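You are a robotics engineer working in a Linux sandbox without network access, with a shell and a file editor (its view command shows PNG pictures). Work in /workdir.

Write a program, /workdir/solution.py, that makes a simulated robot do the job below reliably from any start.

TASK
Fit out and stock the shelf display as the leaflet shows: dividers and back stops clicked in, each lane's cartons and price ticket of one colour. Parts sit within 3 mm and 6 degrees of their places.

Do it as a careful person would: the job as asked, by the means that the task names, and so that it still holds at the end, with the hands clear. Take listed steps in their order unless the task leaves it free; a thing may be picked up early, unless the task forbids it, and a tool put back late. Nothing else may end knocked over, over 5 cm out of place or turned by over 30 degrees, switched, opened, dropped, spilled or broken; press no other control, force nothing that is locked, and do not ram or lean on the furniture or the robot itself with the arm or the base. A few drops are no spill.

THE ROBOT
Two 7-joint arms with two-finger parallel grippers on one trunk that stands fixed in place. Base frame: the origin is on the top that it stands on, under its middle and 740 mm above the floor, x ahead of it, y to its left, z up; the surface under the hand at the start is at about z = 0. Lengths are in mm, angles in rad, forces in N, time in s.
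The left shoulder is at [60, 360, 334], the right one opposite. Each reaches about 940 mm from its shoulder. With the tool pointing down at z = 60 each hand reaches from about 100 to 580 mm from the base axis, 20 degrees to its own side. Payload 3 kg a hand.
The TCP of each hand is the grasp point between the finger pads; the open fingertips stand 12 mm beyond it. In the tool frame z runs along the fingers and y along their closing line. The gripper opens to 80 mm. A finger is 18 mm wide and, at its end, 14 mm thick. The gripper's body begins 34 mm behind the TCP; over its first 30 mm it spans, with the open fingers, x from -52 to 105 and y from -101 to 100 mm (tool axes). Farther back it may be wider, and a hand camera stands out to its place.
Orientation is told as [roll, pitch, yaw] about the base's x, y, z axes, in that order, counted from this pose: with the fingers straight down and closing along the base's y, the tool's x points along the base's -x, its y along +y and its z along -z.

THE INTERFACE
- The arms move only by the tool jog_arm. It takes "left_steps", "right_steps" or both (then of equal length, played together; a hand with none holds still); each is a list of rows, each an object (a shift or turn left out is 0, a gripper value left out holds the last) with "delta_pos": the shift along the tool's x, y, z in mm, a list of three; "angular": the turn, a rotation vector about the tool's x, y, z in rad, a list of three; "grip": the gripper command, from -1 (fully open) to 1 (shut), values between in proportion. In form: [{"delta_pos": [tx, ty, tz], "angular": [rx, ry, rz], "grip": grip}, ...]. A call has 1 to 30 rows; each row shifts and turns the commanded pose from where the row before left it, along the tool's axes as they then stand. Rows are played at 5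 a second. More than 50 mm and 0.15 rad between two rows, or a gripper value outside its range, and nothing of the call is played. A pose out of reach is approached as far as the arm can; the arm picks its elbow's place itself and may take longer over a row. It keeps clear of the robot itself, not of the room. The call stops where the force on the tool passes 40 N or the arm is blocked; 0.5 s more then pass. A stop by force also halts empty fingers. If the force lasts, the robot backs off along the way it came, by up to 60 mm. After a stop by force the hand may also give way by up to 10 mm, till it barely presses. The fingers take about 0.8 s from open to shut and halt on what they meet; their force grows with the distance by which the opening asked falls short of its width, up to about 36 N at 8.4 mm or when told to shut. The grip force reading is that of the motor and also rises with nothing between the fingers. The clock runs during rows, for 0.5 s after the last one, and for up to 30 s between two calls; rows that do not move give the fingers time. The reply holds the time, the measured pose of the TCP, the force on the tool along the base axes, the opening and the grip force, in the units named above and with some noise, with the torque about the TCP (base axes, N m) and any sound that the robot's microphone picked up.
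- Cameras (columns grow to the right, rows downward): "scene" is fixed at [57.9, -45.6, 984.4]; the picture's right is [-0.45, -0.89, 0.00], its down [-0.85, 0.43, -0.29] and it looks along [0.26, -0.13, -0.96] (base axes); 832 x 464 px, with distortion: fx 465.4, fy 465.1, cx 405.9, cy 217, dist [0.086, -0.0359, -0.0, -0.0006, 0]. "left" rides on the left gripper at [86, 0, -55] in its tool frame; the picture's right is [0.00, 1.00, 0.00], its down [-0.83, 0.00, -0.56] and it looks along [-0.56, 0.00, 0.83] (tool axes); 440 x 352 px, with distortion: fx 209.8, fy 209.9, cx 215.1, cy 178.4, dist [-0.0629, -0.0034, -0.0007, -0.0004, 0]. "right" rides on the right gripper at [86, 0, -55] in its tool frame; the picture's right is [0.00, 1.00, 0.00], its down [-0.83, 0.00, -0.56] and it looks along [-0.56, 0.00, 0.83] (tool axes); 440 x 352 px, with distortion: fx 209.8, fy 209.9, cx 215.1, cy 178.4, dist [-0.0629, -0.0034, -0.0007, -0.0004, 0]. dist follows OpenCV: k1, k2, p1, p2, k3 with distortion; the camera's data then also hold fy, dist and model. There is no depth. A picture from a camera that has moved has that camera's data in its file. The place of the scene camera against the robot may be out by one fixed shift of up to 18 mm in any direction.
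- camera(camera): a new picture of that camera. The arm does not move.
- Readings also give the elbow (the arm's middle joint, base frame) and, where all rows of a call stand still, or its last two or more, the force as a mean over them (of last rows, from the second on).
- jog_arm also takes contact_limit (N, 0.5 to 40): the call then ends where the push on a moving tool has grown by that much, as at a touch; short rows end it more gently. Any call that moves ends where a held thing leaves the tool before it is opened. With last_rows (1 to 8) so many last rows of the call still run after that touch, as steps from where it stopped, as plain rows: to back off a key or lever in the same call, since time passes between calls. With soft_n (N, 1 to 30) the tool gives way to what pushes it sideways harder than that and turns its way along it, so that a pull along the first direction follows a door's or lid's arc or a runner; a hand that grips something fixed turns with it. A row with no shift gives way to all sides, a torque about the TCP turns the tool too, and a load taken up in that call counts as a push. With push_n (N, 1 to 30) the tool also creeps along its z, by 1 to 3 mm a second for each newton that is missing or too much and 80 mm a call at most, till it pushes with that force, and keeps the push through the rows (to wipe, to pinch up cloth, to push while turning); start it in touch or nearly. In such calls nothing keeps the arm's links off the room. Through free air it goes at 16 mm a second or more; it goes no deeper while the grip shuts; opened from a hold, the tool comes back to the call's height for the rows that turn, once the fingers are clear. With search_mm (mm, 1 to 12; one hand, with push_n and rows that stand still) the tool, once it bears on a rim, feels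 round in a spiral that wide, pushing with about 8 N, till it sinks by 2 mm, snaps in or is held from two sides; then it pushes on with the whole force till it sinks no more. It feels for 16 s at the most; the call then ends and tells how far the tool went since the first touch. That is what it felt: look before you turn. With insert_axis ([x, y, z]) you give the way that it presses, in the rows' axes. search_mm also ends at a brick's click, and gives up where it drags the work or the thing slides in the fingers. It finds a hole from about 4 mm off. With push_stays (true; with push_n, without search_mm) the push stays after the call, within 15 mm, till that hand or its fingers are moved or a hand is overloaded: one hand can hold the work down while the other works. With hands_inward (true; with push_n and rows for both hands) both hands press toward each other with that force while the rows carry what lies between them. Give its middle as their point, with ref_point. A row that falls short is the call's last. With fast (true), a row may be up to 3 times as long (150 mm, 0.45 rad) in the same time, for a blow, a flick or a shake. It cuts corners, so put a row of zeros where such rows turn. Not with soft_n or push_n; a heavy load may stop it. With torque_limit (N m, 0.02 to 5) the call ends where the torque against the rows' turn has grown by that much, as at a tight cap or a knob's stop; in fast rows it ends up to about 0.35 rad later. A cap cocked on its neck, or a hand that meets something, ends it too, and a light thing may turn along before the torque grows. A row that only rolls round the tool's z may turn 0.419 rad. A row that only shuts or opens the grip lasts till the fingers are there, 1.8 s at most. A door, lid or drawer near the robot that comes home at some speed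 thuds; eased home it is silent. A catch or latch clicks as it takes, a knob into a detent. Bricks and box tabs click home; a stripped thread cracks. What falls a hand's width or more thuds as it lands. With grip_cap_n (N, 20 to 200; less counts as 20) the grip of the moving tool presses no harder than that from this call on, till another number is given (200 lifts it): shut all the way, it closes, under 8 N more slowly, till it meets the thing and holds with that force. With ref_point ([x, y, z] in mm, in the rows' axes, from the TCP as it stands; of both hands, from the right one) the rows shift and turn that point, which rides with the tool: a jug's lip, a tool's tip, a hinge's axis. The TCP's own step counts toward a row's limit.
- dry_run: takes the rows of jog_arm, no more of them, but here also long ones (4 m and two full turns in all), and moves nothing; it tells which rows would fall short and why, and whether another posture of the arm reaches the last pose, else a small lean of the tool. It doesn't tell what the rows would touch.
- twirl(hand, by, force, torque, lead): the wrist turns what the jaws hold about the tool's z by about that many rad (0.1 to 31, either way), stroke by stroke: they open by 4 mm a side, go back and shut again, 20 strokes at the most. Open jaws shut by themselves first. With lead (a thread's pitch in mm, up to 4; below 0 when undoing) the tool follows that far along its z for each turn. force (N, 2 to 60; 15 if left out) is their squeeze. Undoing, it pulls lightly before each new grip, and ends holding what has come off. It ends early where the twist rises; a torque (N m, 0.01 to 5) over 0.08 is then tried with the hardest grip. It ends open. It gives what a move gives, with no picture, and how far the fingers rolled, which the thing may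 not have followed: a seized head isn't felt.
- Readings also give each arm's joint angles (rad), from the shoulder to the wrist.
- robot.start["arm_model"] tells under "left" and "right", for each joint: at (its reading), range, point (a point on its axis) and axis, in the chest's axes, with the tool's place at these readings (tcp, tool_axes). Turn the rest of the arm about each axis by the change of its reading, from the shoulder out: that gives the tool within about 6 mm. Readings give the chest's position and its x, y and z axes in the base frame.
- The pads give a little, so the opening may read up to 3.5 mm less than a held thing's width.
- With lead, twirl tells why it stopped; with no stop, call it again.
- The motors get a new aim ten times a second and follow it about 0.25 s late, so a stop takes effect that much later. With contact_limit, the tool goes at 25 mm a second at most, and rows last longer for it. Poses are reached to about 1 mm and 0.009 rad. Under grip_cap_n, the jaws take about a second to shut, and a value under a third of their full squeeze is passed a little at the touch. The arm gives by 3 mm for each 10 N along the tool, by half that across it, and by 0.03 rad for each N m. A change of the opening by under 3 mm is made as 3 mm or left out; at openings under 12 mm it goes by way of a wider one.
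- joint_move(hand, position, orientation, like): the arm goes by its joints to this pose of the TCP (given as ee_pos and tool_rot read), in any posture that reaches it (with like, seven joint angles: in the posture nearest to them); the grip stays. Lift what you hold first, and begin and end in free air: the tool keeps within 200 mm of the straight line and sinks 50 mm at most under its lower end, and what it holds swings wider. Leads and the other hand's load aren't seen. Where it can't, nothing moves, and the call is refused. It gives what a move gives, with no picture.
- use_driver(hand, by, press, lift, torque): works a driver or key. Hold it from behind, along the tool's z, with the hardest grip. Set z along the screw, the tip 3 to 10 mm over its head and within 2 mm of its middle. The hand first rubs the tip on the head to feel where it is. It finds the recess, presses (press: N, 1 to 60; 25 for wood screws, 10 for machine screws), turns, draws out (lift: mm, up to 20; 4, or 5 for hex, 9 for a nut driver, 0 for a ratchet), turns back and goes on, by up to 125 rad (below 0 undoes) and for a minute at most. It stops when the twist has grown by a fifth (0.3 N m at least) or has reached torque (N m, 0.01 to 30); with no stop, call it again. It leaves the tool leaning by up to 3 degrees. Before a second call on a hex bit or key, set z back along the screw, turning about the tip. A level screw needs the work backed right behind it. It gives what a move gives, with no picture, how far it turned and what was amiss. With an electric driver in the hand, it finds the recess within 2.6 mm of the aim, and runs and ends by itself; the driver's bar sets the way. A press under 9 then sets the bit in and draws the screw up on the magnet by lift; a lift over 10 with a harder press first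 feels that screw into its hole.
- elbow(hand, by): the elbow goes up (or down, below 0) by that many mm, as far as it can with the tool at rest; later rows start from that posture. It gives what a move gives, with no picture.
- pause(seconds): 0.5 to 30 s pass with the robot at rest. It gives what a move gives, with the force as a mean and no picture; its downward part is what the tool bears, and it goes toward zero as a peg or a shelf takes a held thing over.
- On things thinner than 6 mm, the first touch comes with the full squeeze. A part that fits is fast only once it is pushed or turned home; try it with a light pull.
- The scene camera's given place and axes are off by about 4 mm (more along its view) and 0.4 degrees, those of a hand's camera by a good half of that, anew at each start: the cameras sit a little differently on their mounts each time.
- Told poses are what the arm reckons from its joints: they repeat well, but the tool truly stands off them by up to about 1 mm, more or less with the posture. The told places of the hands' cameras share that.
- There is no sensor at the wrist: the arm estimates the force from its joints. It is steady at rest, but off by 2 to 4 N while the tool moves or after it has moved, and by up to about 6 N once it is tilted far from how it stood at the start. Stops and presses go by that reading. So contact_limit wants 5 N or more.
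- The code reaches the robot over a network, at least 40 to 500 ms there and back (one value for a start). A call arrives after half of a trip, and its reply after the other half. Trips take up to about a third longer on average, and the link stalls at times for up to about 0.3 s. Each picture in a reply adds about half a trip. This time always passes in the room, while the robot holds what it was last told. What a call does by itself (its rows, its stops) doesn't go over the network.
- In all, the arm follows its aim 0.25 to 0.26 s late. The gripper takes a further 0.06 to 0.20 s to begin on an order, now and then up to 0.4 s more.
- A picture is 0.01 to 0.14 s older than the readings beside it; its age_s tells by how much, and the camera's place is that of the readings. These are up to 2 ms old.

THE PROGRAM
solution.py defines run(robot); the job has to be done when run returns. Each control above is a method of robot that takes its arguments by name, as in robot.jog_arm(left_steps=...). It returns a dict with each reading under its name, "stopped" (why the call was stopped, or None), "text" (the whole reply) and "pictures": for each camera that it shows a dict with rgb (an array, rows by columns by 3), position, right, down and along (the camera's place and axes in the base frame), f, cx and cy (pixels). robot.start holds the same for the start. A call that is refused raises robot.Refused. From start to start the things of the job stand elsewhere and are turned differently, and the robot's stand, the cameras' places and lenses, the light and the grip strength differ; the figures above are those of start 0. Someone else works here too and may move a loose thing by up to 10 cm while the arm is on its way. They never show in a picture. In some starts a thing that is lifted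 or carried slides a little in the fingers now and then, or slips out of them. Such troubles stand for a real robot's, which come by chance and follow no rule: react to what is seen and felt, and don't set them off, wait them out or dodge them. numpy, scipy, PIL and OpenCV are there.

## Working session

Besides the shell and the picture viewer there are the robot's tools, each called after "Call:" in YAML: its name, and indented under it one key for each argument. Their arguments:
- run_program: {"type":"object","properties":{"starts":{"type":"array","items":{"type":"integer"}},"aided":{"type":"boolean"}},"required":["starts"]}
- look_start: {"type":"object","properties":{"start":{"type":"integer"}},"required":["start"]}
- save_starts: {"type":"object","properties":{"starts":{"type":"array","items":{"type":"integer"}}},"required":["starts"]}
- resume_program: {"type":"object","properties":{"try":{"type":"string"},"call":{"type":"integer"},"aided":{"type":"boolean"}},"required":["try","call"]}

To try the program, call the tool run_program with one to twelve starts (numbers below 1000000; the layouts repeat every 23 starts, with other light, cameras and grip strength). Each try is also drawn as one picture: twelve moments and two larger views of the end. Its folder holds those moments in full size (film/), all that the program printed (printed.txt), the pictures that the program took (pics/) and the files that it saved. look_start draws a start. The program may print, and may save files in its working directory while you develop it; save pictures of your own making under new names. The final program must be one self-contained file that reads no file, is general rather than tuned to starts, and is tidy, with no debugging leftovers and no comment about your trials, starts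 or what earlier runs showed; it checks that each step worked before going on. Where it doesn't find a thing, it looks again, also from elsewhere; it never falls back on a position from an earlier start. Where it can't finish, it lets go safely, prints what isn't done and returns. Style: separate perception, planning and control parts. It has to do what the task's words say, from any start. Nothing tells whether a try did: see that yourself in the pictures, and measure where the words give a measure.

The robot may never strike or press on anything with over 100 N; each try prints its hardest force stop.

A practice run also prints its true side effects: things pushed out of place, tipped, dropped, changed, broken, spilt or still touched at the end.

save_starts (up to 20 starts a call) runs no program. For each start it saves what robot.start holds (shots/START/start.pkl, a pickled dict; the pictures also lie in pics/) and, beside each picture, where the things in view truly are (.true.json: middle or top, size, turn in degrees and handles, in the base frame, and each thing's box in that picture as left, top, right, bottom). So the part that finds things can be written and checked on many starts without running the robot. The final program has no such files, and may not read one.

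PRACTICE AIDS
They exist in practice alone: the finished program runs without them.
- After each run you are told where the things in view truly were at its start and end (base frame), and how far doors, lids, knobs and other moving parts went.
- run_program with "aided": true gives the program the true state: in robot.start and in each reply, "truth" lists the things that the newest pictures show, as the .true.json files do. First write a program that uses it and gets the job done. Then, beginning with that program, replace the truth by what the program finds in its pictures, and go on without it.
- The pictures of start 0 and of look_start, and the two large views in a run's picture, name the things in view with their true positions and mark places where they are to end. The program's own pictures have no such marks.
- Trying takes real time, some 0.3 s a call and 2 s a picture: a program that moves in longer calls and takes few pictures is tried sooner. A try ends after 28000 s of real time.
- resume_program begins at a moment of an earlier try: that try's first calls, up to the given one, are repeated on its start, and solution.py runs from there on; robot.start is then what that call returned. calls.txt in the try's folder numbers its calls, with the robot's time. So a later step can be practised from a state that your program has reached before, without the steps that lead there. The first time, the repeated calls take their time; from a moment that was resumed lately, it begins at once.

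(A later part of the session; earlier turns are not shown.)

```bash
cd /workdir && cat > /tmp/t.py <<'EOF'
exec(open('/workdir/dev/load.py').read())
L={n:(k,a,r) for n,k,a,r in log((28,16))}
for n in (136,210,253,328):
    k,a,r=L[n]; h='left' if 'left_steps' in a else 'right'
    print(n,h,r[h+'_ee_pos'],r[h+'_tool_rot'],r[h+'_joint angles'],r['stopped'],[x for x in r if 'reach' in x], r['text'].split('chest axes')[-1].split('\n',1)[-1][:200])
    T=toolof(r,h); print('   palm gap trunk',PALM.at(T).gap(TRUNK),[round(PALM[i:i+1].at(T).gap(TRUNK[j:j+1])) for i in range(len(PALM)) for j in range(len(TRUNK))], Space(h,Boxes.spanning((2000,2001,0,1,0,1)),PARKED).clearance(np.array(r[h+'_joint angles'])[None],True))
EOF
python3 /tmp/t.py; sed -n '/^TRUNK/,/^FINGER =/p' src/b_robot.py; sed -n '/^class Space/,/def line_is_free/p' src/f_motion.py; dev/tx.sh 28 16 372 380 | cut -c1-160
```

```text
136 right [111.8, -13.0, 84.5] [-0.002, 0.0, 1.264] [1.26, 0.04, 0.155, 2.871, -0.033, 0.232, 0.183] None ['right hand out of reach, approached as far as the arm can'] : [[1.0, 0.0, 0.0], [0.0, 1.0, 0.0], [0.0, 0.0, 1.0]]
   palm gap trunk -19.568053748255256 [8, -20, 24, -18, 23, 72, 40, 70, 32, 56, 30, 2] [19.87]
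210 left [109.3, -20.8, 103.6] [0.002, 0.524, -1.873] [0.244, 0.71, 1.253, 2.368, -0.831, 1.314, 0.274] None ['left hand out of reach, approached as far as the arm can'] : [[1.0, 0.0, 0.0], [0.0, 1.0, 0.0], [0.0, 0.0, 1.0]]
   palm gap trunk -23.1648343372433 [11, -23, 21, -19, 22, 59, 77, 85, 67, 69, 30, 5] [22.69]
253 right [111.0, -14.5, 86.2] [-0.007, 0.009, 1.269] [1.257, 0.03, 0.161, 2.873, -0.04, 0.25, 0.187] None ['right hand out of reach, approached as far as the arm can'] : [[1.0, 0.0, 0.0], [0.0, 1.0, 0.0], [0.0, 0.0, 1.0]]
   palm gap trunk -20.15816620828625 [9, -20, 25, -19, 22, 71, 42, 71, 34, 56, 30, 2] [20.52]
328 left [109.1, -20.7, 103.2] [0.005, 0.522, -1.871] [0.243, 0.712, 1.253, 2.37, -0.834, 1.312, 0.279] None ['left hand out of reach, approached as far as the arm can'] : [[1.0, 0.0, 0.0], [0.0, 1.0, 0.0], [0.0, 0.0, 1.0]]
   palm gap trunk -23.55229751127481 [11, -24, 21, -20, 21, 59, 76, 85, 66, 68, 30, 5] [22.62]
TRUNK = (Boxes.spanning((-70, 80, -45, 45, 0, 110))
         + Boxes.spanning((-30, 30, -25, 25, 0, 1200)).at(pose((0, 0, 100), rot_y(-0.22))))

# The robot keeps its hands out of a drum round each arm's foot.
FOOT_ROOM = Boxes.joined(Boxes.spanning((-103, 103, -20, 20, 0, 150)).at(flat_pose(*SHOULDER[hand][:2], k * np.pi / 8))
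                         for hand in HANDS for k in range(8))

PALM = Boxes.spanning((-23, 23, -103, 103, -50, -34), (-31, 31, -103, 103, -112, -50), (-53, -30, -19, 19, -81, -43),
                      (74, 108, -14, 14, -81, -48), (28, 80, -8, 8, -100, -68), (-48, 48, -92, 92, -160, -112))


# A finger's lengths from its tip on: half its width, its near and far side from the pad's face, and its span along z.
FINGER = ((9, 0, 14.5, (9, 12)), (9, 0, 15.8, (4.5, 9)), (9, 0, 17.5, (-3, 4.5)), (9.5, 6, 19.3, (-9, -3)),
class Space:
    """The room as one arm meets it, with the other arm at rest and, maybe, a load in the hand."""

    def __init__(self, hand, obstacles, other_joints, load=None):
        self.hand, self.load = hand, load
        self.obstacles = obstacles + TRUNK
        self.radius, self.link = SPHERES[:, 3], SPHERE_LINK
        if load is not None:
            self.radius = np.concatenate([self.radius, load[:, 3]])
            self.link = np.concatenate([self.link, [HAND_LINK] * len(load)])
        is_wall = np.append(obstacles.half[:, 2] > TALLEST, np.zeros(len(TRUNK)))
        self.keep_off = (self.radius[:, None] + np.outer(WALL_PLAY[self.link], is_wall)).astype(np.float32)
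        self.other = sphere_places(other_hand(hand), other_joints)
        self.pairs = np.nonzero(sum(np.outer(self.link == a, self.link == b) for a, b in SELF_PAIRS))

    def clearance(self, joints, near_work=False):
        """Least distance for each posture. Near the work, the room of the hand itself is judged elsewhere."""
        places = sphere_places(self.hand, np.atleast_2d(joints), self.load)
        spared = (self.link == HAND_LINK) & near_work
        outer = (self.link >= 2) & ~spared
        room = (self.obstacles.distance(places[:, outer]) - self.keep_off[outer]).min((1, 2))
        i, j = self.pairs
        own = np.linalg.norm(places[:, i] - places[:, j], axis=-1) - self.radius[i] - self.radius[j]
        own[:, (self.link[i] == 0) & spared[j]] = np.inf
        square = (places ** 2).sum(-1)[..., None] - 2 * places @ self.other.T + (self.other ** 2).sum(-1)
        other = np.sqrt(np.maximum(square, 0)) - self.radius[:, None] - SPHERES[:, 3]
        other[:, np.outer(spared, np.isin(SPHERE_LINK, (0, HAND_LINK)))] = np.inf
        return np.minimum(room, np.minimum(own.min(-1), other.min((1, 2)) - 12.0))

    def line_is_free(self, a, b, margins):
 374 658.8 held [0.1 0 -0.1 -0.1 0.3 -0.1] [0.87, 0.87, 0.84, 0.47] | true [126.8 -39.6 -16.9] dyaw -1 tilt 0/0
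 374 658.8 base [0 -0 -0 0 0 -0.1] m0.61 n753
 380 701.7 SETBACK the divider did not go home
```

```bash
cd /workdir && cat > /tmp/t.py <<'EOF'
exec(open('/workdir/dev/load.py').read())
R=Run((28,16)); ims=[]
cs=[c for c in R.by if c<700]
best=[]
for c in cs:
    x=R.by[c]; p=np.array(x['position']); d=np.array([0,0,100])-p
    best.append((unit(d)@np.array(x['along'])-np.linalg.norm(d)/3000,c,p.round(-2).tobytes()))
seen=set()
for s,c,k in sorted(best)[::-1]:
    if k in seen or len(ims)>=4: continue
    seen.add(k); v=R.view(c); im=cv2.resize(v.rgb,None,fx=1.2,fy=1.2)
    for B in TRUNK.corners():
        for i in range(8):
            for j in (1,2,4):
                if i&j==0:
                    q=np.linspace(B[i],B[i+j],60); q=q[v.shows(q)]
                    for p in v.pixels(q): cv2.circle(im,tuple((p*1.2).astype(int)),1,(255,0,0),-1)
    ims.append(im[::-1,::-1])
save(ims,2)
EOF
python3 /tmp/t.py
```

```text
(no output)
```

View /tmp/v.png

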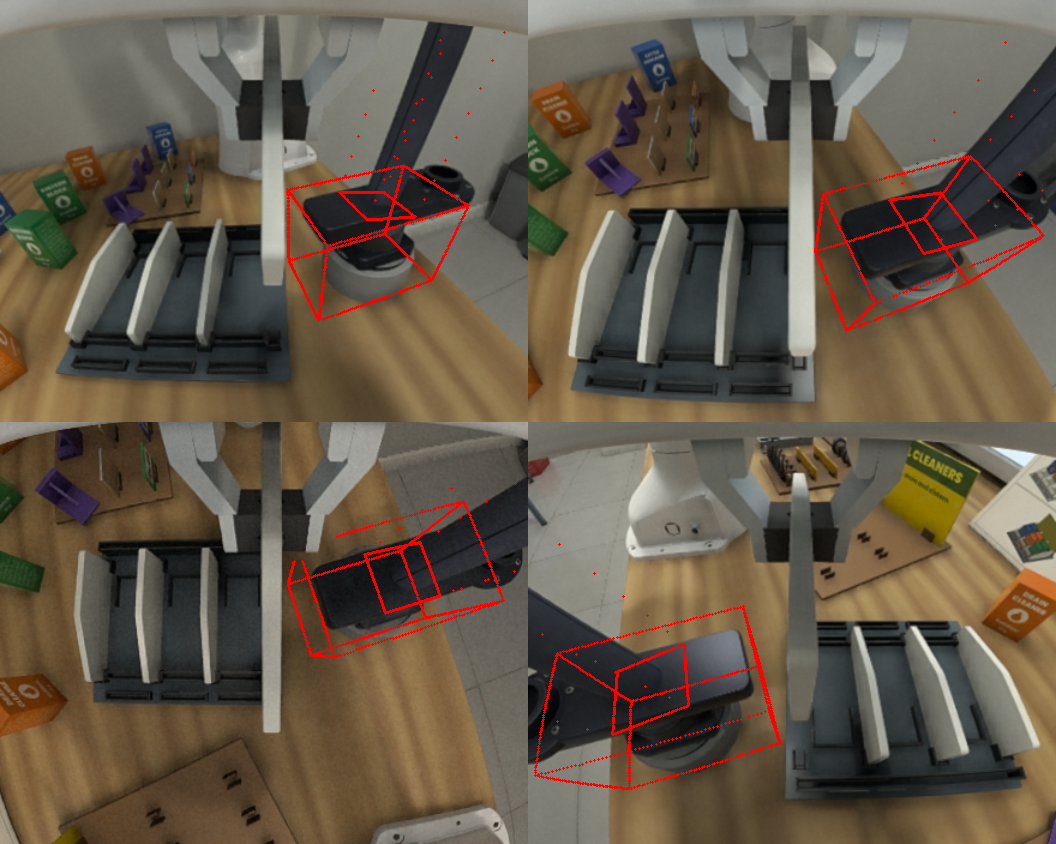

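```bash
cd /workdir && grep -n "FOOT_ROOM\|TRUNK" src/*.py | cut -c1-170; cat > /tmp/e.py <<'EOF'
exec(open('dev/sub.py').read())
sub('b_robot.py','''# The robot keeps its hands out of a drum round each arm's foot.
FOOT_ROOM = Boxes.joined(Boxes.spanning((-103, 103, -20, 20, 0, 150)).at(flat_pose(*SHOULDER[hand][:2], k * np.pi / 8))
                         for hand in HANDS for k in range(8))
''','''# The robot keeps its hands off its trunk, and out of a drum round each arm's foot.
FOOT_ROOM = TRUNK.grown(10.0) + Boxes.joined(
    Boxes.spanning((-103, 103, -20, 20, 0, 150)).at(flat_pose(*SHOULDER[hand][:2], k * np.pi / 8))
    for hand in HANDS for k in range(8))
''')
sub('e_zwatch.py','+ TRUNK + FOOT_ROOM','+ FOOT_ROOM')
sub('g_tasks.py','''        return np.linalg.norm(seats) + hemmed_in(ROOM_ROUND_BASE.at(where), LEAFLET_BOXES.at(place.leaflet))''',
'''        around = LEAFLET_BOXES.at(place.leaflet) + TRUNK.grown(10.0)
        return np.linalg.norm(seats) + hemmed_in(ROOM_ROUND_BASE.at(where), around)''')
EOF
python3 /tmp/e.py; export OMP_NUM_THREADS=1; (timeout 570 python3 dev/feas.py 0 > /tmp/f0 2>&1 & timeout 570 python3 dev/feas.py 1 > /tmp/f1 2>&1; wait); cat /tmp/f0 /tmp/f1 | sort -n | sed -E 's/ [a-z][0-9]+[lr][^] ]*//g' | cut -c1-200
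```

```text
src/b_robot.py:35:TRUNK = (Boxes.spanning((-70, 80, -45, 45, 0, 110))
src/b_robot.py:39:FOOT_ROOM = Boxes.joined(Boxes.spanning((-103, 103, -20, 20, 0, 150)).at(flat_pose(*SHOULDER[hand][:2], k * np.pi / 8))
src/e_zwatch.py:117:        known += (LEAFLET_BOXES.at(place.leaflet) + BASE_BULK.at(place.base) + TRUNK + FOOT_ROOM).grown(15.0)
src/f_motion.py:18:        self.obstacles = obstacles + TRUNK
src/f_motion.py:23:        is_wall = np.append(obstacles.half[:, 2] > TALLEST, np.zeros(len(TRUNK)))
src/g_grasps.py:165:        self.fine = self.room + place.things([part]) + FOOT_ROOM
src/g_grasps.py:167:        self.snug = (self.room + place.things([part] + beside) + FOOT_ROOM
src/g_routes.py:180:    around = place.room()[1:] + place.things([part], fine=False) + FOOT_ROOM
0 26s N22 [c2r<45/<45] [t4l<8/<8]
1 35s N22 [f3r<45/<45] [t4r<50/<50]
2 44s N22 [c3l*<30/<30] [t7l<4/<4]
3 19s N21 DRAG0 base 24>0 [-17. -10.] 0 [t4l<30/<30]
4 39s N20
5 39s N20 DRAG0 base 31>0 [20. 18.] 1
6 45s N21 RESCUE [c10r_<45/<45]
7 50s N22 [b4r<30/<30] [c3r/*] DRAG2 tray 46>19 [34. 11.] 15
8 103s N24 DRAG0 base 85>1 [54. 29.] 4 [c2r/] [f5r*<45/<45] [c5l<30/<30] [t5r<58/<58]
9 62s N21 DRAG0 base 137>5 [67. 17.] 2 [t5r_<30/<30]
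10 50s N20 DRAG0 base 19>1 [9. 6.] 2
11 29s N21 [d4r/] DRAG2 tray 39>6 [  7. -26.] 2
12 12s N22 RESCUE [c8r*<60/<60] [t4l*<14/<14]
13 66s N21 [t4r<40/<40]
14 11s N21 DRAG0 base 88>5 [ 53. -14.] 10 [t4l_/]
15 62s N20 [clear] DRAG0 base 136>3 [69.  0.] 0
16 18s N21 DRAG0 base 94>50 [ 35. -31.] 17 [f4l<8/<8] [c3r<45/<45] FAIL ticket[np.float64(66.0)]
17 41s N20 DRAG0 base 137>5 [67. 31.] 5
18 21s N20 STUCKDRAG tray [-11.  10.]
19 53s N23 [c1l/] RESCUE [c8r<60/<60] [t7l<4/<4]
20 67s N21 [clear] DRAG0 base 148>22 [ 52. -42.] 6 [c1r/]
21 40s N21 [d3r<15/<15]
22 11s N21 [b4l/] [clear] DRAG3 tray 85>32 [41.  0.] 0
```

```bash
cd /workdir && cat > dev/p29.py <<'EOF'

def run(robot):
    job=Job(robot); job.place.ahead, job.place.right=700,-700
    rig=job.rig
    for h in HANDS: job.arms.rise(h,330)
    job.arms.park('right')
    out={}
    for yaw in (-np.pi/2,0.0):
        T=pose((200,40,260),rot_z(yaw)@TOOL_DOWN)
        q,c=job.arms.space('left').rated_postures([T,shifted(T,(-40,0,-130))],near_work=True)
        job.arms.go('left',q[-1] if False else job.arms.space('left').rated_postures([T])[0][0])
        for x,y in ([(x,y) for x in (115,140,160,175,185,195) for y in (0,40,55,65,75,85)] if yaw else [(x,y) for x in (70,90,100,110,120) for y in (0,120,140,155)]):
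            here=rig.aim['left']; top=pose((x,y,130),here[:3,:3])
            tools=[here,pose((x,y,260),here[:3,:3])]+[shifted(top,-4*k*Z) for k in range(29)]
            r=robot.dry_run(left_steps=rows_along(tools)); out[yaw,x,y]=r['text']
    _pk.dump(out,open('dry.pkl','wb'))
EOF
dev/build.sh dev/p29.py
```

```text
built
```

Call:
run_program:
  starts: [4]
  aided: true

```text
start 4: the program ran to its end; ended at 3 s after 2 calls; force stops 0; side effects: none; picture: runs/029_start4/film.png
truly, at the start (base frame, mm): display base middle [357.0, -345.0, 14.0], turned 13.0 degrees; front fence middle [193.0, -533.0, 27.0], turned -103.0 degrees; price ticket middle [129.0, -595.0, 23.0], turned -103.0 degrees; descaler carton middle [403.0, -752.0, 40.0], turned -125.0 degrees; descaler carton middle [538.0, -618.0, 40.0], turned -121.0 degrees; front fence middle [176.0, -606.0, 27.0], turned -103.0 degrees; price ticket middle [112.0, -668.0, 23.0], turned -103.0 degrees; drain cleaner carton middle [407.0, -516.0, 40.0], turned -83.0 degrees; drain cleaner carton middle [346.0, -673.0, 40.0], turned 77.0 degrees; front fence middle [159.0, -679.0, 27.0], turned -103.0 degrees; price ticket middle [146.0, -522.0, 23.0], turned -103.0 degrees; cistern block carton middle [413.0, -648.0, 40.0], turned -101.0 degrees; cistern block carton middle [495.0, -536.0, 40.0], turned -79.0 degrees; display header middle [446.0, -40.0, 71.0], turned -86.0 degrees; lane divider middle [286.0, 17.0, 33.0], turned -86.0 degrees; lane divider middle [290.0, -29.0, 33.0], turned -86.0 degrees
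truly, at the end (base frame, mm): display base middle [357.0, -345.0, 14.0], turned 13.0 degrees; front fence middle [193.0, -533.0, 27.0], turned -103.0 degrees; price ticket middle [129.0, -595.0, 23.0], turned -103.0 degrees; descaler carton middle [403.0, -752.0, 40.0], turned -125.0 degrees; descaler carton middle [538.0, -618.0, 40.0], turned -121.0 degrees; front fence middle [176.0, -606.0, 27.0], turned -103.0 degrees; price ticket middle [112.0, -668.0, 23.0], turned -103.0 degrees; drain cleaner carton middle [407.0, -516.0, 40.0], turned -83.0 degrees; drain cleaner carton middle [346.0, -673.0, 40.0], turned 77.0 degrees; front fence middle [159.0, -679.0, 27.0], turned -103.0 degrees; price ticket middle [146.0, -522.0, 23.0], turned -103.0 degrees; cistern block carton middle [413.0, -648.0, 40.0], turned -101.0 degrees; cistern block carton middle [495.0, -536.0, 40.0], turned -79.0 degrees; display header middle [446.0, -40.0, 71.0], turned -86.0 degrees; lane divider middle [286.0, 17.0, 33.0], turned -86.0 degrees; lane divider middle [290.0, -29.0, 33.0], turned -86.0 degrees
Traceback (most recent call last):
  File "solution.py", line 3084, in run
    try: _run(rec)
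         ~~~~^^^^^
  File "solution.py", line 3047, in run
    job.arms.park('right')
    ~~~~~~~~~~~~~^^^^^^^^^
  File "solution.py", line 2512, in park
    self.go(hand, PARKED)
    ~~~~~~~^^^^^^^^^^^^^^
  File "solution.py", line 2477, in go
    raise NoWay(f"the {hand} arm finds no free way")
<run_path>.NoWay: the right arm finds no free way

real 3 cpu 1 sim 3 calls 2 setbacks 1 open 0
```

```bash
cd /workdir && python3 -c "
import pickle,glob
d=pickle.load(open(glob.glob('runs/029*/dry.pkl')[0],'rb'))
for k in list(d)[:1]: print(d[k][:500])
import re
for k,t in d.items():
    m=re.search(r'rows? (\d+)',t); print(round(k[0]),k[1:],130-4*(int(m[1])-2) if m else '-',end='; ')
"
```

```text
Traceback (most recent call last):
  File "<string>", line 3, in <module>
    d=pickle.load(open(glob.glob('runs/029*/dry.pkl')[0],'rb'))
                       ~~~~~~~~~~~~~~~~~~~~~~~~~~~~~~^^^
IndexError: list index out of range
```

```bash
cd /workdir && sed -i 's/job.place.ahead, job.place.right=700,-700/job.survey()/' dev/p29.py && dev/build.sh dev/p29.py
```

```text
built
```

Call:
run_program:
  starts: [4]
  aided: true

```text
start 4: the program ran to its end; ended at 92 s after 88 calls; force stops 0; side effects: none; picture: runs/030_start4/film.png
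truly, at the start (base frame, mm): display base middle [357.0, -345.0, 14.0], turned 13.0 degrees; front fence middle [193.0, -533.0, 27.0], turned -103.0 degrees; price ticket middle [129.0, -595.0, 23.0], turned -103.0 degrees; descaler carton middle [403.0, -752.0, 40.0], turned -125.0 degrees; descaler carton middle [538.0, -618.0, 40.0], turned -121.0 degrees; front fence middle [176.0, -606.0, 27.0], turned -103.0 degrees; price ticket middle [112.0, -668.0, 23.0], turned -103.0 degrees; drain cleaner carton middle [407.0, -516.0, 40.0], turned -83.0 degrees; drain cleaner carton middle [346.0, -673.0, 40.0], turned 77.0 degrees; front fence middle [159.0, -679.0, 27.0], turned -103.0 degrees; price ticket middle [146.0, -522.0, 23.0], turned -103.0 degrees; cistern block carton middle [413.0, -648.0, 40.0], turned -101.0 degrees; cistern block carton middle [495.0, -536.0, 40.0], turned -79.0 degrees; display header middle [446.0, -40.0, 71.0], turned -86.0 degrees; lane divider middle [286.0, 17.0, 33.0], turned -86.0 degrees; lane divider middle [290.0, -29.0, 33.0], turned -86.0 degrees
truly, at the end (base frame, mm): display base middle [357.0, -345.0, 14.0], turned 13.0 degrees; front fence middle [193.0, -533.0, 27.0], turned -103.0 degrees; price ticket middle [129.0, -595.0, 23.0], turned -103.0 degrees; descaler carton middle [403.0, -752.0, 40.0], turned -125.0 degrees; descaler carton middle [538.0, -618.0, 40.0], turned -121.0 degrees; front fence middle [176.0, -606.0, 27.0], turned -103.0 degrees; price ticket middle [112.0, -668.0, 23.0], turned -103.0 degrees; drain cleaner carton middle [407.0, -516.0, 40.0], turned -83.0 degrees; drain cleaner carton middle [346.0, -673.0, 40.0], turned 77.0 degrees; front fence middle [159.0, -679.0, 27.0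], turned -103.0 degrees; price ticket middle [146.0, -522.0, 23.0], turned -103.0 degrees; cistern block carton middle [413.0, -648.0, 40.0], turned -101.0 degrees; cistern block carton middle [495.0, -536.0, 40.0], turned -79.0 degrees; display header middle [446.0, -40.0, 71.0], turned -86.0 degrees; lane divider middle [286.0, 17.0, 33.0], turned -86.0 degrees; lane divider middle [290.0, -29.0, 33.0], turned -86.0 degrees
real 131 cpu 72 sim 88 calls 88 setbacks 0 open 0
```

```bash
cd /workdir && python3 -c "
import pickle,glob
d=pickle.load(open(glob.glob('runs/030*/dry.pkl')[0],'rb'))
for k in list(d)[:1]: print(d[k][:500])
import re
for k,t in d.items():
    m=re.search(r'rows? (\d+)',t); print(round(k[0]),k[1:],130-4*(int(m[1])-2) if m else '-',end='; ')
"
```

```text
left hand would fall short: row 17, 18, 19, 20, 21, 22, 23, 24, 25, 26, 27, 28, 29, 30 (row 17: the arm would meet the robot's body; short by 7.0 mm and 0.0 rad; no clear posture reaches the last pose from here; it does with the tool turned by [0.0, 0.524, 0.0] rad about the base axes)
-2 (115, 0) 70; -2 (115, 40) 50; -2 (115, 55) -; -2 (115, 65) -; -2 (115, 75) 42; -2 (115, 85) 42; -2 (140, 0) -; -2 (140, 40) -; -2 (140, 55) -; -2 (140, 65) -; -2 (140, 75) -; -2 (140, 85) 30; -2 (160, 0) -; -2 (160, 40) -; -2 (160, 55) -; -2 (160, 65) -; -2 (160, 75) -; -2 (160, 85) -; -2 (175, 0) -; -2 (175, 40) -; -2 (175, 55) -; -2 (175, 65) -; -2 (175, 75) -; -2 (175, 85) -; -2 (185, 0) -; -2 (185, 40) -; -2 (185, 55) -; -2 (185, 65) -; -2 (185, 75) -; -2 (185, 85) -; -2 (195, 0) -; -2 (195, 40) -; -2 (195, 55) -; -2 (195, 65) -; -2 (195, 75) -; -2 (195, 85) -; 0 (70, 0) 134; 0 (70, 120) 130; 0 (70, 140) 130; 0 (70, 155) 134; 0 (90, 0) 130; 0 (90, 120) 130; 0 (90, 140) 130; 0 (90, 155) 134; 0 (100, 0) 130;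 0 (100, 120) 130; 0 (100, 140) 130; 0 (100, 155) 130; 0 (110, 0) 110; 0 (110, 120) 130; 0 (110, 140) 130; 0 (110, 155) 130; 0 (120, 0) 62; 0 (120, 120) 130; 0 (120, 140) 130; 0 (120, 155) 130; 
```

```bash
cd /workdir && cat > /tmp/t.py <<'EOF'
exec(open('/workdir/dev/load.py').read())
R=Run((28,16)); V=[]
best=[]
for c in [c for c in R.by if c<700]:
    x=R.by[c]; p=np.array(x['position']); d=np.array([0,0,100])-p
    best.append((unit(d)@np.array(x['along'])-np.linalg.norm(d)/3000,c,p.round(-2).tobytes()))
seen=set()
for s,c,k in sorted(best)[::-1]:
    if k in seen or len(V)>=4: continue
    seen.add(k); V.append(R.view(c))
pts={0:[(303,200),(322,237)],2:[(313,143),(330,203)],3:[(214,208),(227,263)]}
for z in (60,70,80,90,100):
    print(z,[V[k].at_height((np.array([527,421])-np.array(p))/1.2,z)[:,:2].round().tolist() for k,p in pts.items()])
EOF
python3 /tmp/t.py
```

```text
60 [[[42.0, -86.0], [52.0, -12.0]], [[59.0, -41.0], [62.0, 21.0]], [[73.0, 57.0], [73.0, -4.0]]]
70 [[[48.0, -73.0], [57.0, -2.0]], [[62.0, -38.0], [65.0, 21.0]], [[73.0, 50.0], [74.0, -9.0]]]
80 [[[54.0, -60.0], [63.0, 7.0]], [[64.0, -35.0], [67.0, 21.0]], [[74.0, 43.0], [74.0, -13.0]]]
90 [[[60.0, -46.0], [68.0, 17.0]], [[67.0, -32.0], [70.0, 21.0]], [[74.0, 36.0], [75.0, -17.0]]]
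100 [[[66.0, -33.0], [74.0, 26.0]], [[70.0, -30.0], [73.0, 22.0]], [[75.0, 28.0], [75.0, -22.0]]]
```

```bash
cd /workdir && cat > /tmp/e.py <<'EOF'
exec(open('dev/sub.py').read())
sub('b_robot.py','TRUNK.grown(10.0) + Boxes','TRUNK + Boxes','Boxes.spanning((-70, 80, -45, 45, 0, 110))','Boxes.spanning((-70, 77, -30, 30, 0, 106), (-45, 45, -45, 45, 0, 118))')
sub('g_tasks.py','TRUNK.grown(10.0)','TRUNK')
EOF
python3 /tmp/e.py; export OMP_NUM_THREADS=1; (timeout 570 python3 dev/feas.py 0 14 16 0 6 > /tmp/f0 2>&1 & timeout 570 python3 dev/feas.py 1 14 16 0 6 > /tmp/f1 2>&1; wait); cat /tmp/f0 /tmp/f1 | sort -n | cut -c1-300
cat > /tmp/t.py <<'EOF'
exec(open('/workdir/dev/load.py').read()); exec(open('/workdir/dev/why.py').read()); exec(open('/workdir/dev/plan.py').read())
save([planview(layout(16),sc=.6)[100:500,100:700],planview(built(16,4),sc=.6)[100:500,100:700]],2)
EOF
python3 /tmp/t.py
```

```text
0 22s N21 [c2r<45/<45] b4rl*_/ f5r<30/<30 f6r<30/<30
6 44s N21 RESCUE [c8r*<60/<60] t6l<4/<4 t9r<50/*_<50
14 14s N21 DRAG0 base 60>0 [ 30. -28.] 0 [t4l_/]
16 13s N21 DRAG0 base 84>13 [ 44. -16.] 20 b3lr<15/ f6l<30/*<30 [c3r<45/<45] f6l<15/<15
```

View /tmp/v.png

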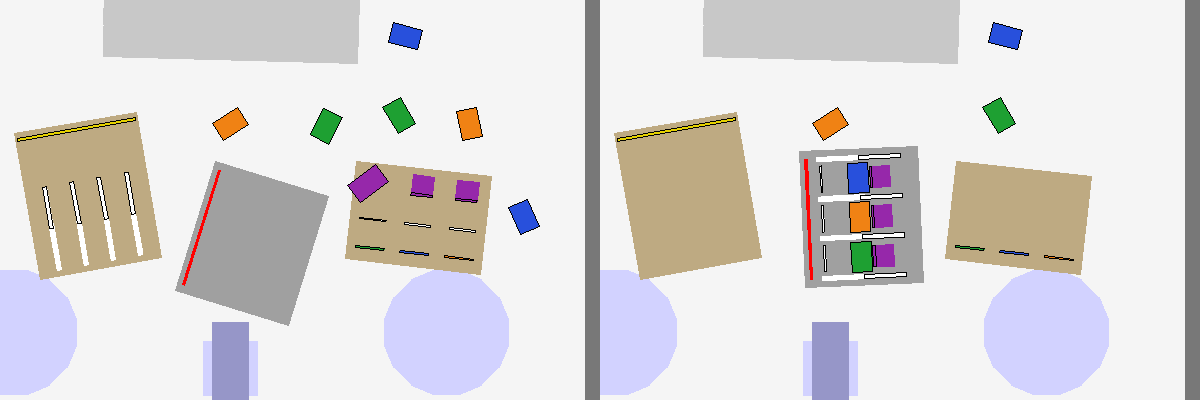

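```bash
cd /workdir && sed -i 's/start\$2\*/start$2/' dev/tx.sh; cat dev/tx.sh | head -5; dev/tx.sh 28 1 955 969 | cut -c1-180 | tail -5; echo 4; dev/tx.sh 28 4 470 484 | cut -c1-180 | tail -4; dev/tx.sh 28 4 990 1002 | cut -c1-170 | tail -8;  echo 10; dev/tx.sh 28 10 314 330 "base|rack|tray|carton"| cut -c1-180 | head -5; grep -h "header" runs/028_start4/trace.txt | grep true | sed -E 's/ +/ /g' | awk '{print $1,$NF}' | tr '\n' ';' | cut -c1-300
```

```text
#!/bin/bash
# tx.sh RUN START FROM TO [grep -v pattern]
awk -v a=$3 -v b=$4 '{ if ($1+0>0) n=$1+0; if (n>=a && n<=b) print }' /workdir/runs/$(printf %03d $1)_start$2/trace.txt | grep -v "${5:-zzzz}" | sed -E 's/ +/ /g; s/\[ /[/g; s/ \]/]/g; s/\. / /g; s/array//g' | cut -c1-${W:-170}
 962 2129.4 locate5 blue ticket [182.3 -428.8] [0.1 -2.1 0 0 0 0.2] m0.95 n40 t1.0 v1 | true [-0.2 0.4 0.] dyaw -1 tilt 0/0
 964 2136.1 locate3 blue ticket [180.2 -428.4] [-0.3 -0.5 0 0 0 0.5] m0.79 n40 t1.0 v1 | true [0.2 0.1 0.] dyaw -1 tilt 0/0
 964 2136.1 locate3 blue ticket [180.2 -428.4] [-0.3 -0.2 0 0 0 0.1] m0.85 n80 t1.0 v2 | true [-0.1 0.1 0.] dyaw -1 tilt 0/0
 968 2141.6 jog [189.2 -430.4 35.7] [2.5 -2.1 1.6] row 3 (right hand): touch 
 969 2142.6 SETBACK the fingers missed the blue ticket
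4
 483 944.1 held [0.1 0.3 0.2 -0 -0 0.1] [0.46, 0.55, 0.36, 0.36] | true [-0.1 -0.2 -0.1] dyaw -0 tilt 180/0
 483 944.1 base [-0.1 -0.1 -0.3 0 0 -0.1] m0.62 n1313
 484 951.6 jog [436.7 -391.7 84.8] [0.9 0.4 2.2] row 28 (right hand): touch 
 484 951.6 SETBACK the right hand was stopped on its way down
 994 2009.9 held [-0.4 0.2 0.2 -0 -0.5 -0.1] [0.62, 0.6, 0.32, 0.12] | true [-1 -0.1 0.5] dyaw -0 tilt 180/0
 994 2009.9 base [0.3 -0.3 -0.6 0 0 0.1] m0.60 n1242
 996 2015.1 held [-0.2 0 0.2 0.1 0.1 -0.] [0.68, 0.68, 0.22, 0.26] | true [-0.8 -0.6 0.4] dyaw -0 tilt 180/0
 996 2015.1 base [0.1 0 -0.5 0 0 -0.] m0.63 n796
1002 2024.0 ins [-0.3 0.1 37.9] [2.9 0 0.4] row 2 (right hand): touch 
1002 2024.0 SETBACK the fence did not go home
10
 314 710.1 locate3 back stop [496.1 -332.3] [2.1 -1.9 0 0 0 0.8] m0.23 n116 t0.7 v1 
 314 710.1 SETBACK the back stop is not seen where it was
 316 716.1 LOOK AGAIN [496 -332 29.] []
 324 731.1 UPDATE 3 [496 -332 29.]
 324 731.1 base [-0.1 0.1 0.1 0 0 0.] m0.72 n3684
123 0/0;169 0/0;926 0/0;926 0/0;928 0/0;928 0/0;952 6/0;952 6/0;965 6/0;965 6/3;965 6/3;975 6/6;975 6/6;1329 6/7;1329 6/7;1331 6/6;1331 6/6;1352 3/0;1352 3/3;1365 3/0;1365 3/1;1365 3/1;
```

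```bash
cd /workdir; ls; wc -l src/*.py dev/*; ls -d runs/* 2>/dev/null | tail -5; ls
```

```text
__pycache__
dev
pics
runs
shots
solution.py
src
start0
    212 src/a_geometry.py
    144 src/b_robot.py
    324 src/c_edges.py
    208 src/d_models.py
    245 src/e_finding.py
    182 src/e_workplace.py
    186 src/e_zwatch.py
    153 src/f_motion.py
    235 src/g_grasps.py
    238 src/g_routes.py
    178 src/g_tasks.py
    105 src/h_rig.py
    138 src/i_arms.py
    286 src/k_handler.py
    125 src/l_job.py
     18 dev/alarms.py
      3 dev/build.sh
      8 dev/calls.py
     29 dev/cam.py
     28 dev/drop.py
     11 dev/dry.py
      3 dev/embed.py
     22 dev/expA.py
     17 dev/expB.py
     14 dev/expC.py
     26 dev/feas.py
     43 dev/fing.py
     76 dev/geo.pkl
     71 dev/geo.py
     29 dev/heldset.py
     31 dev/hook.py
     17 dev/jumps.py
     12 dev/k0.py
     31 dev/kin.py
      0 dev/lay
     84 dev/load.py
     12 dev/map.py
     23 dev/mock.py
     19 dev/p16.py
     66 dev/p17.py
     75 dev/p18.py
     55 dev/p19.py
     14 dev/p20.py
     19 dev/p23.py
     16 dev/p29.py
     12 dev/plan.py
     57 dev/probe2.py
     41 dev/probe_lib.py
      3 dev/sb.sh
      7 dev/sub.py
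     35 dev/survey0.py
     14 dev/survey1.py
     23 dev/t1.py
     16 dev/t2.py
     11 dev/t3.py
     26 dev/tr.py
     82 dev/trace.py
      3 dev/tx.sh
     14 dev/view.py
     31 dev/why.py
   4206 total
runs/028_start3
runs/028_start4
runs/028_start5
runs/029_start4
runs/030_start4
__pycache__
dev
pics
runs
shots
solution.py
src
start0wc: dev/lay: Is a directory
```

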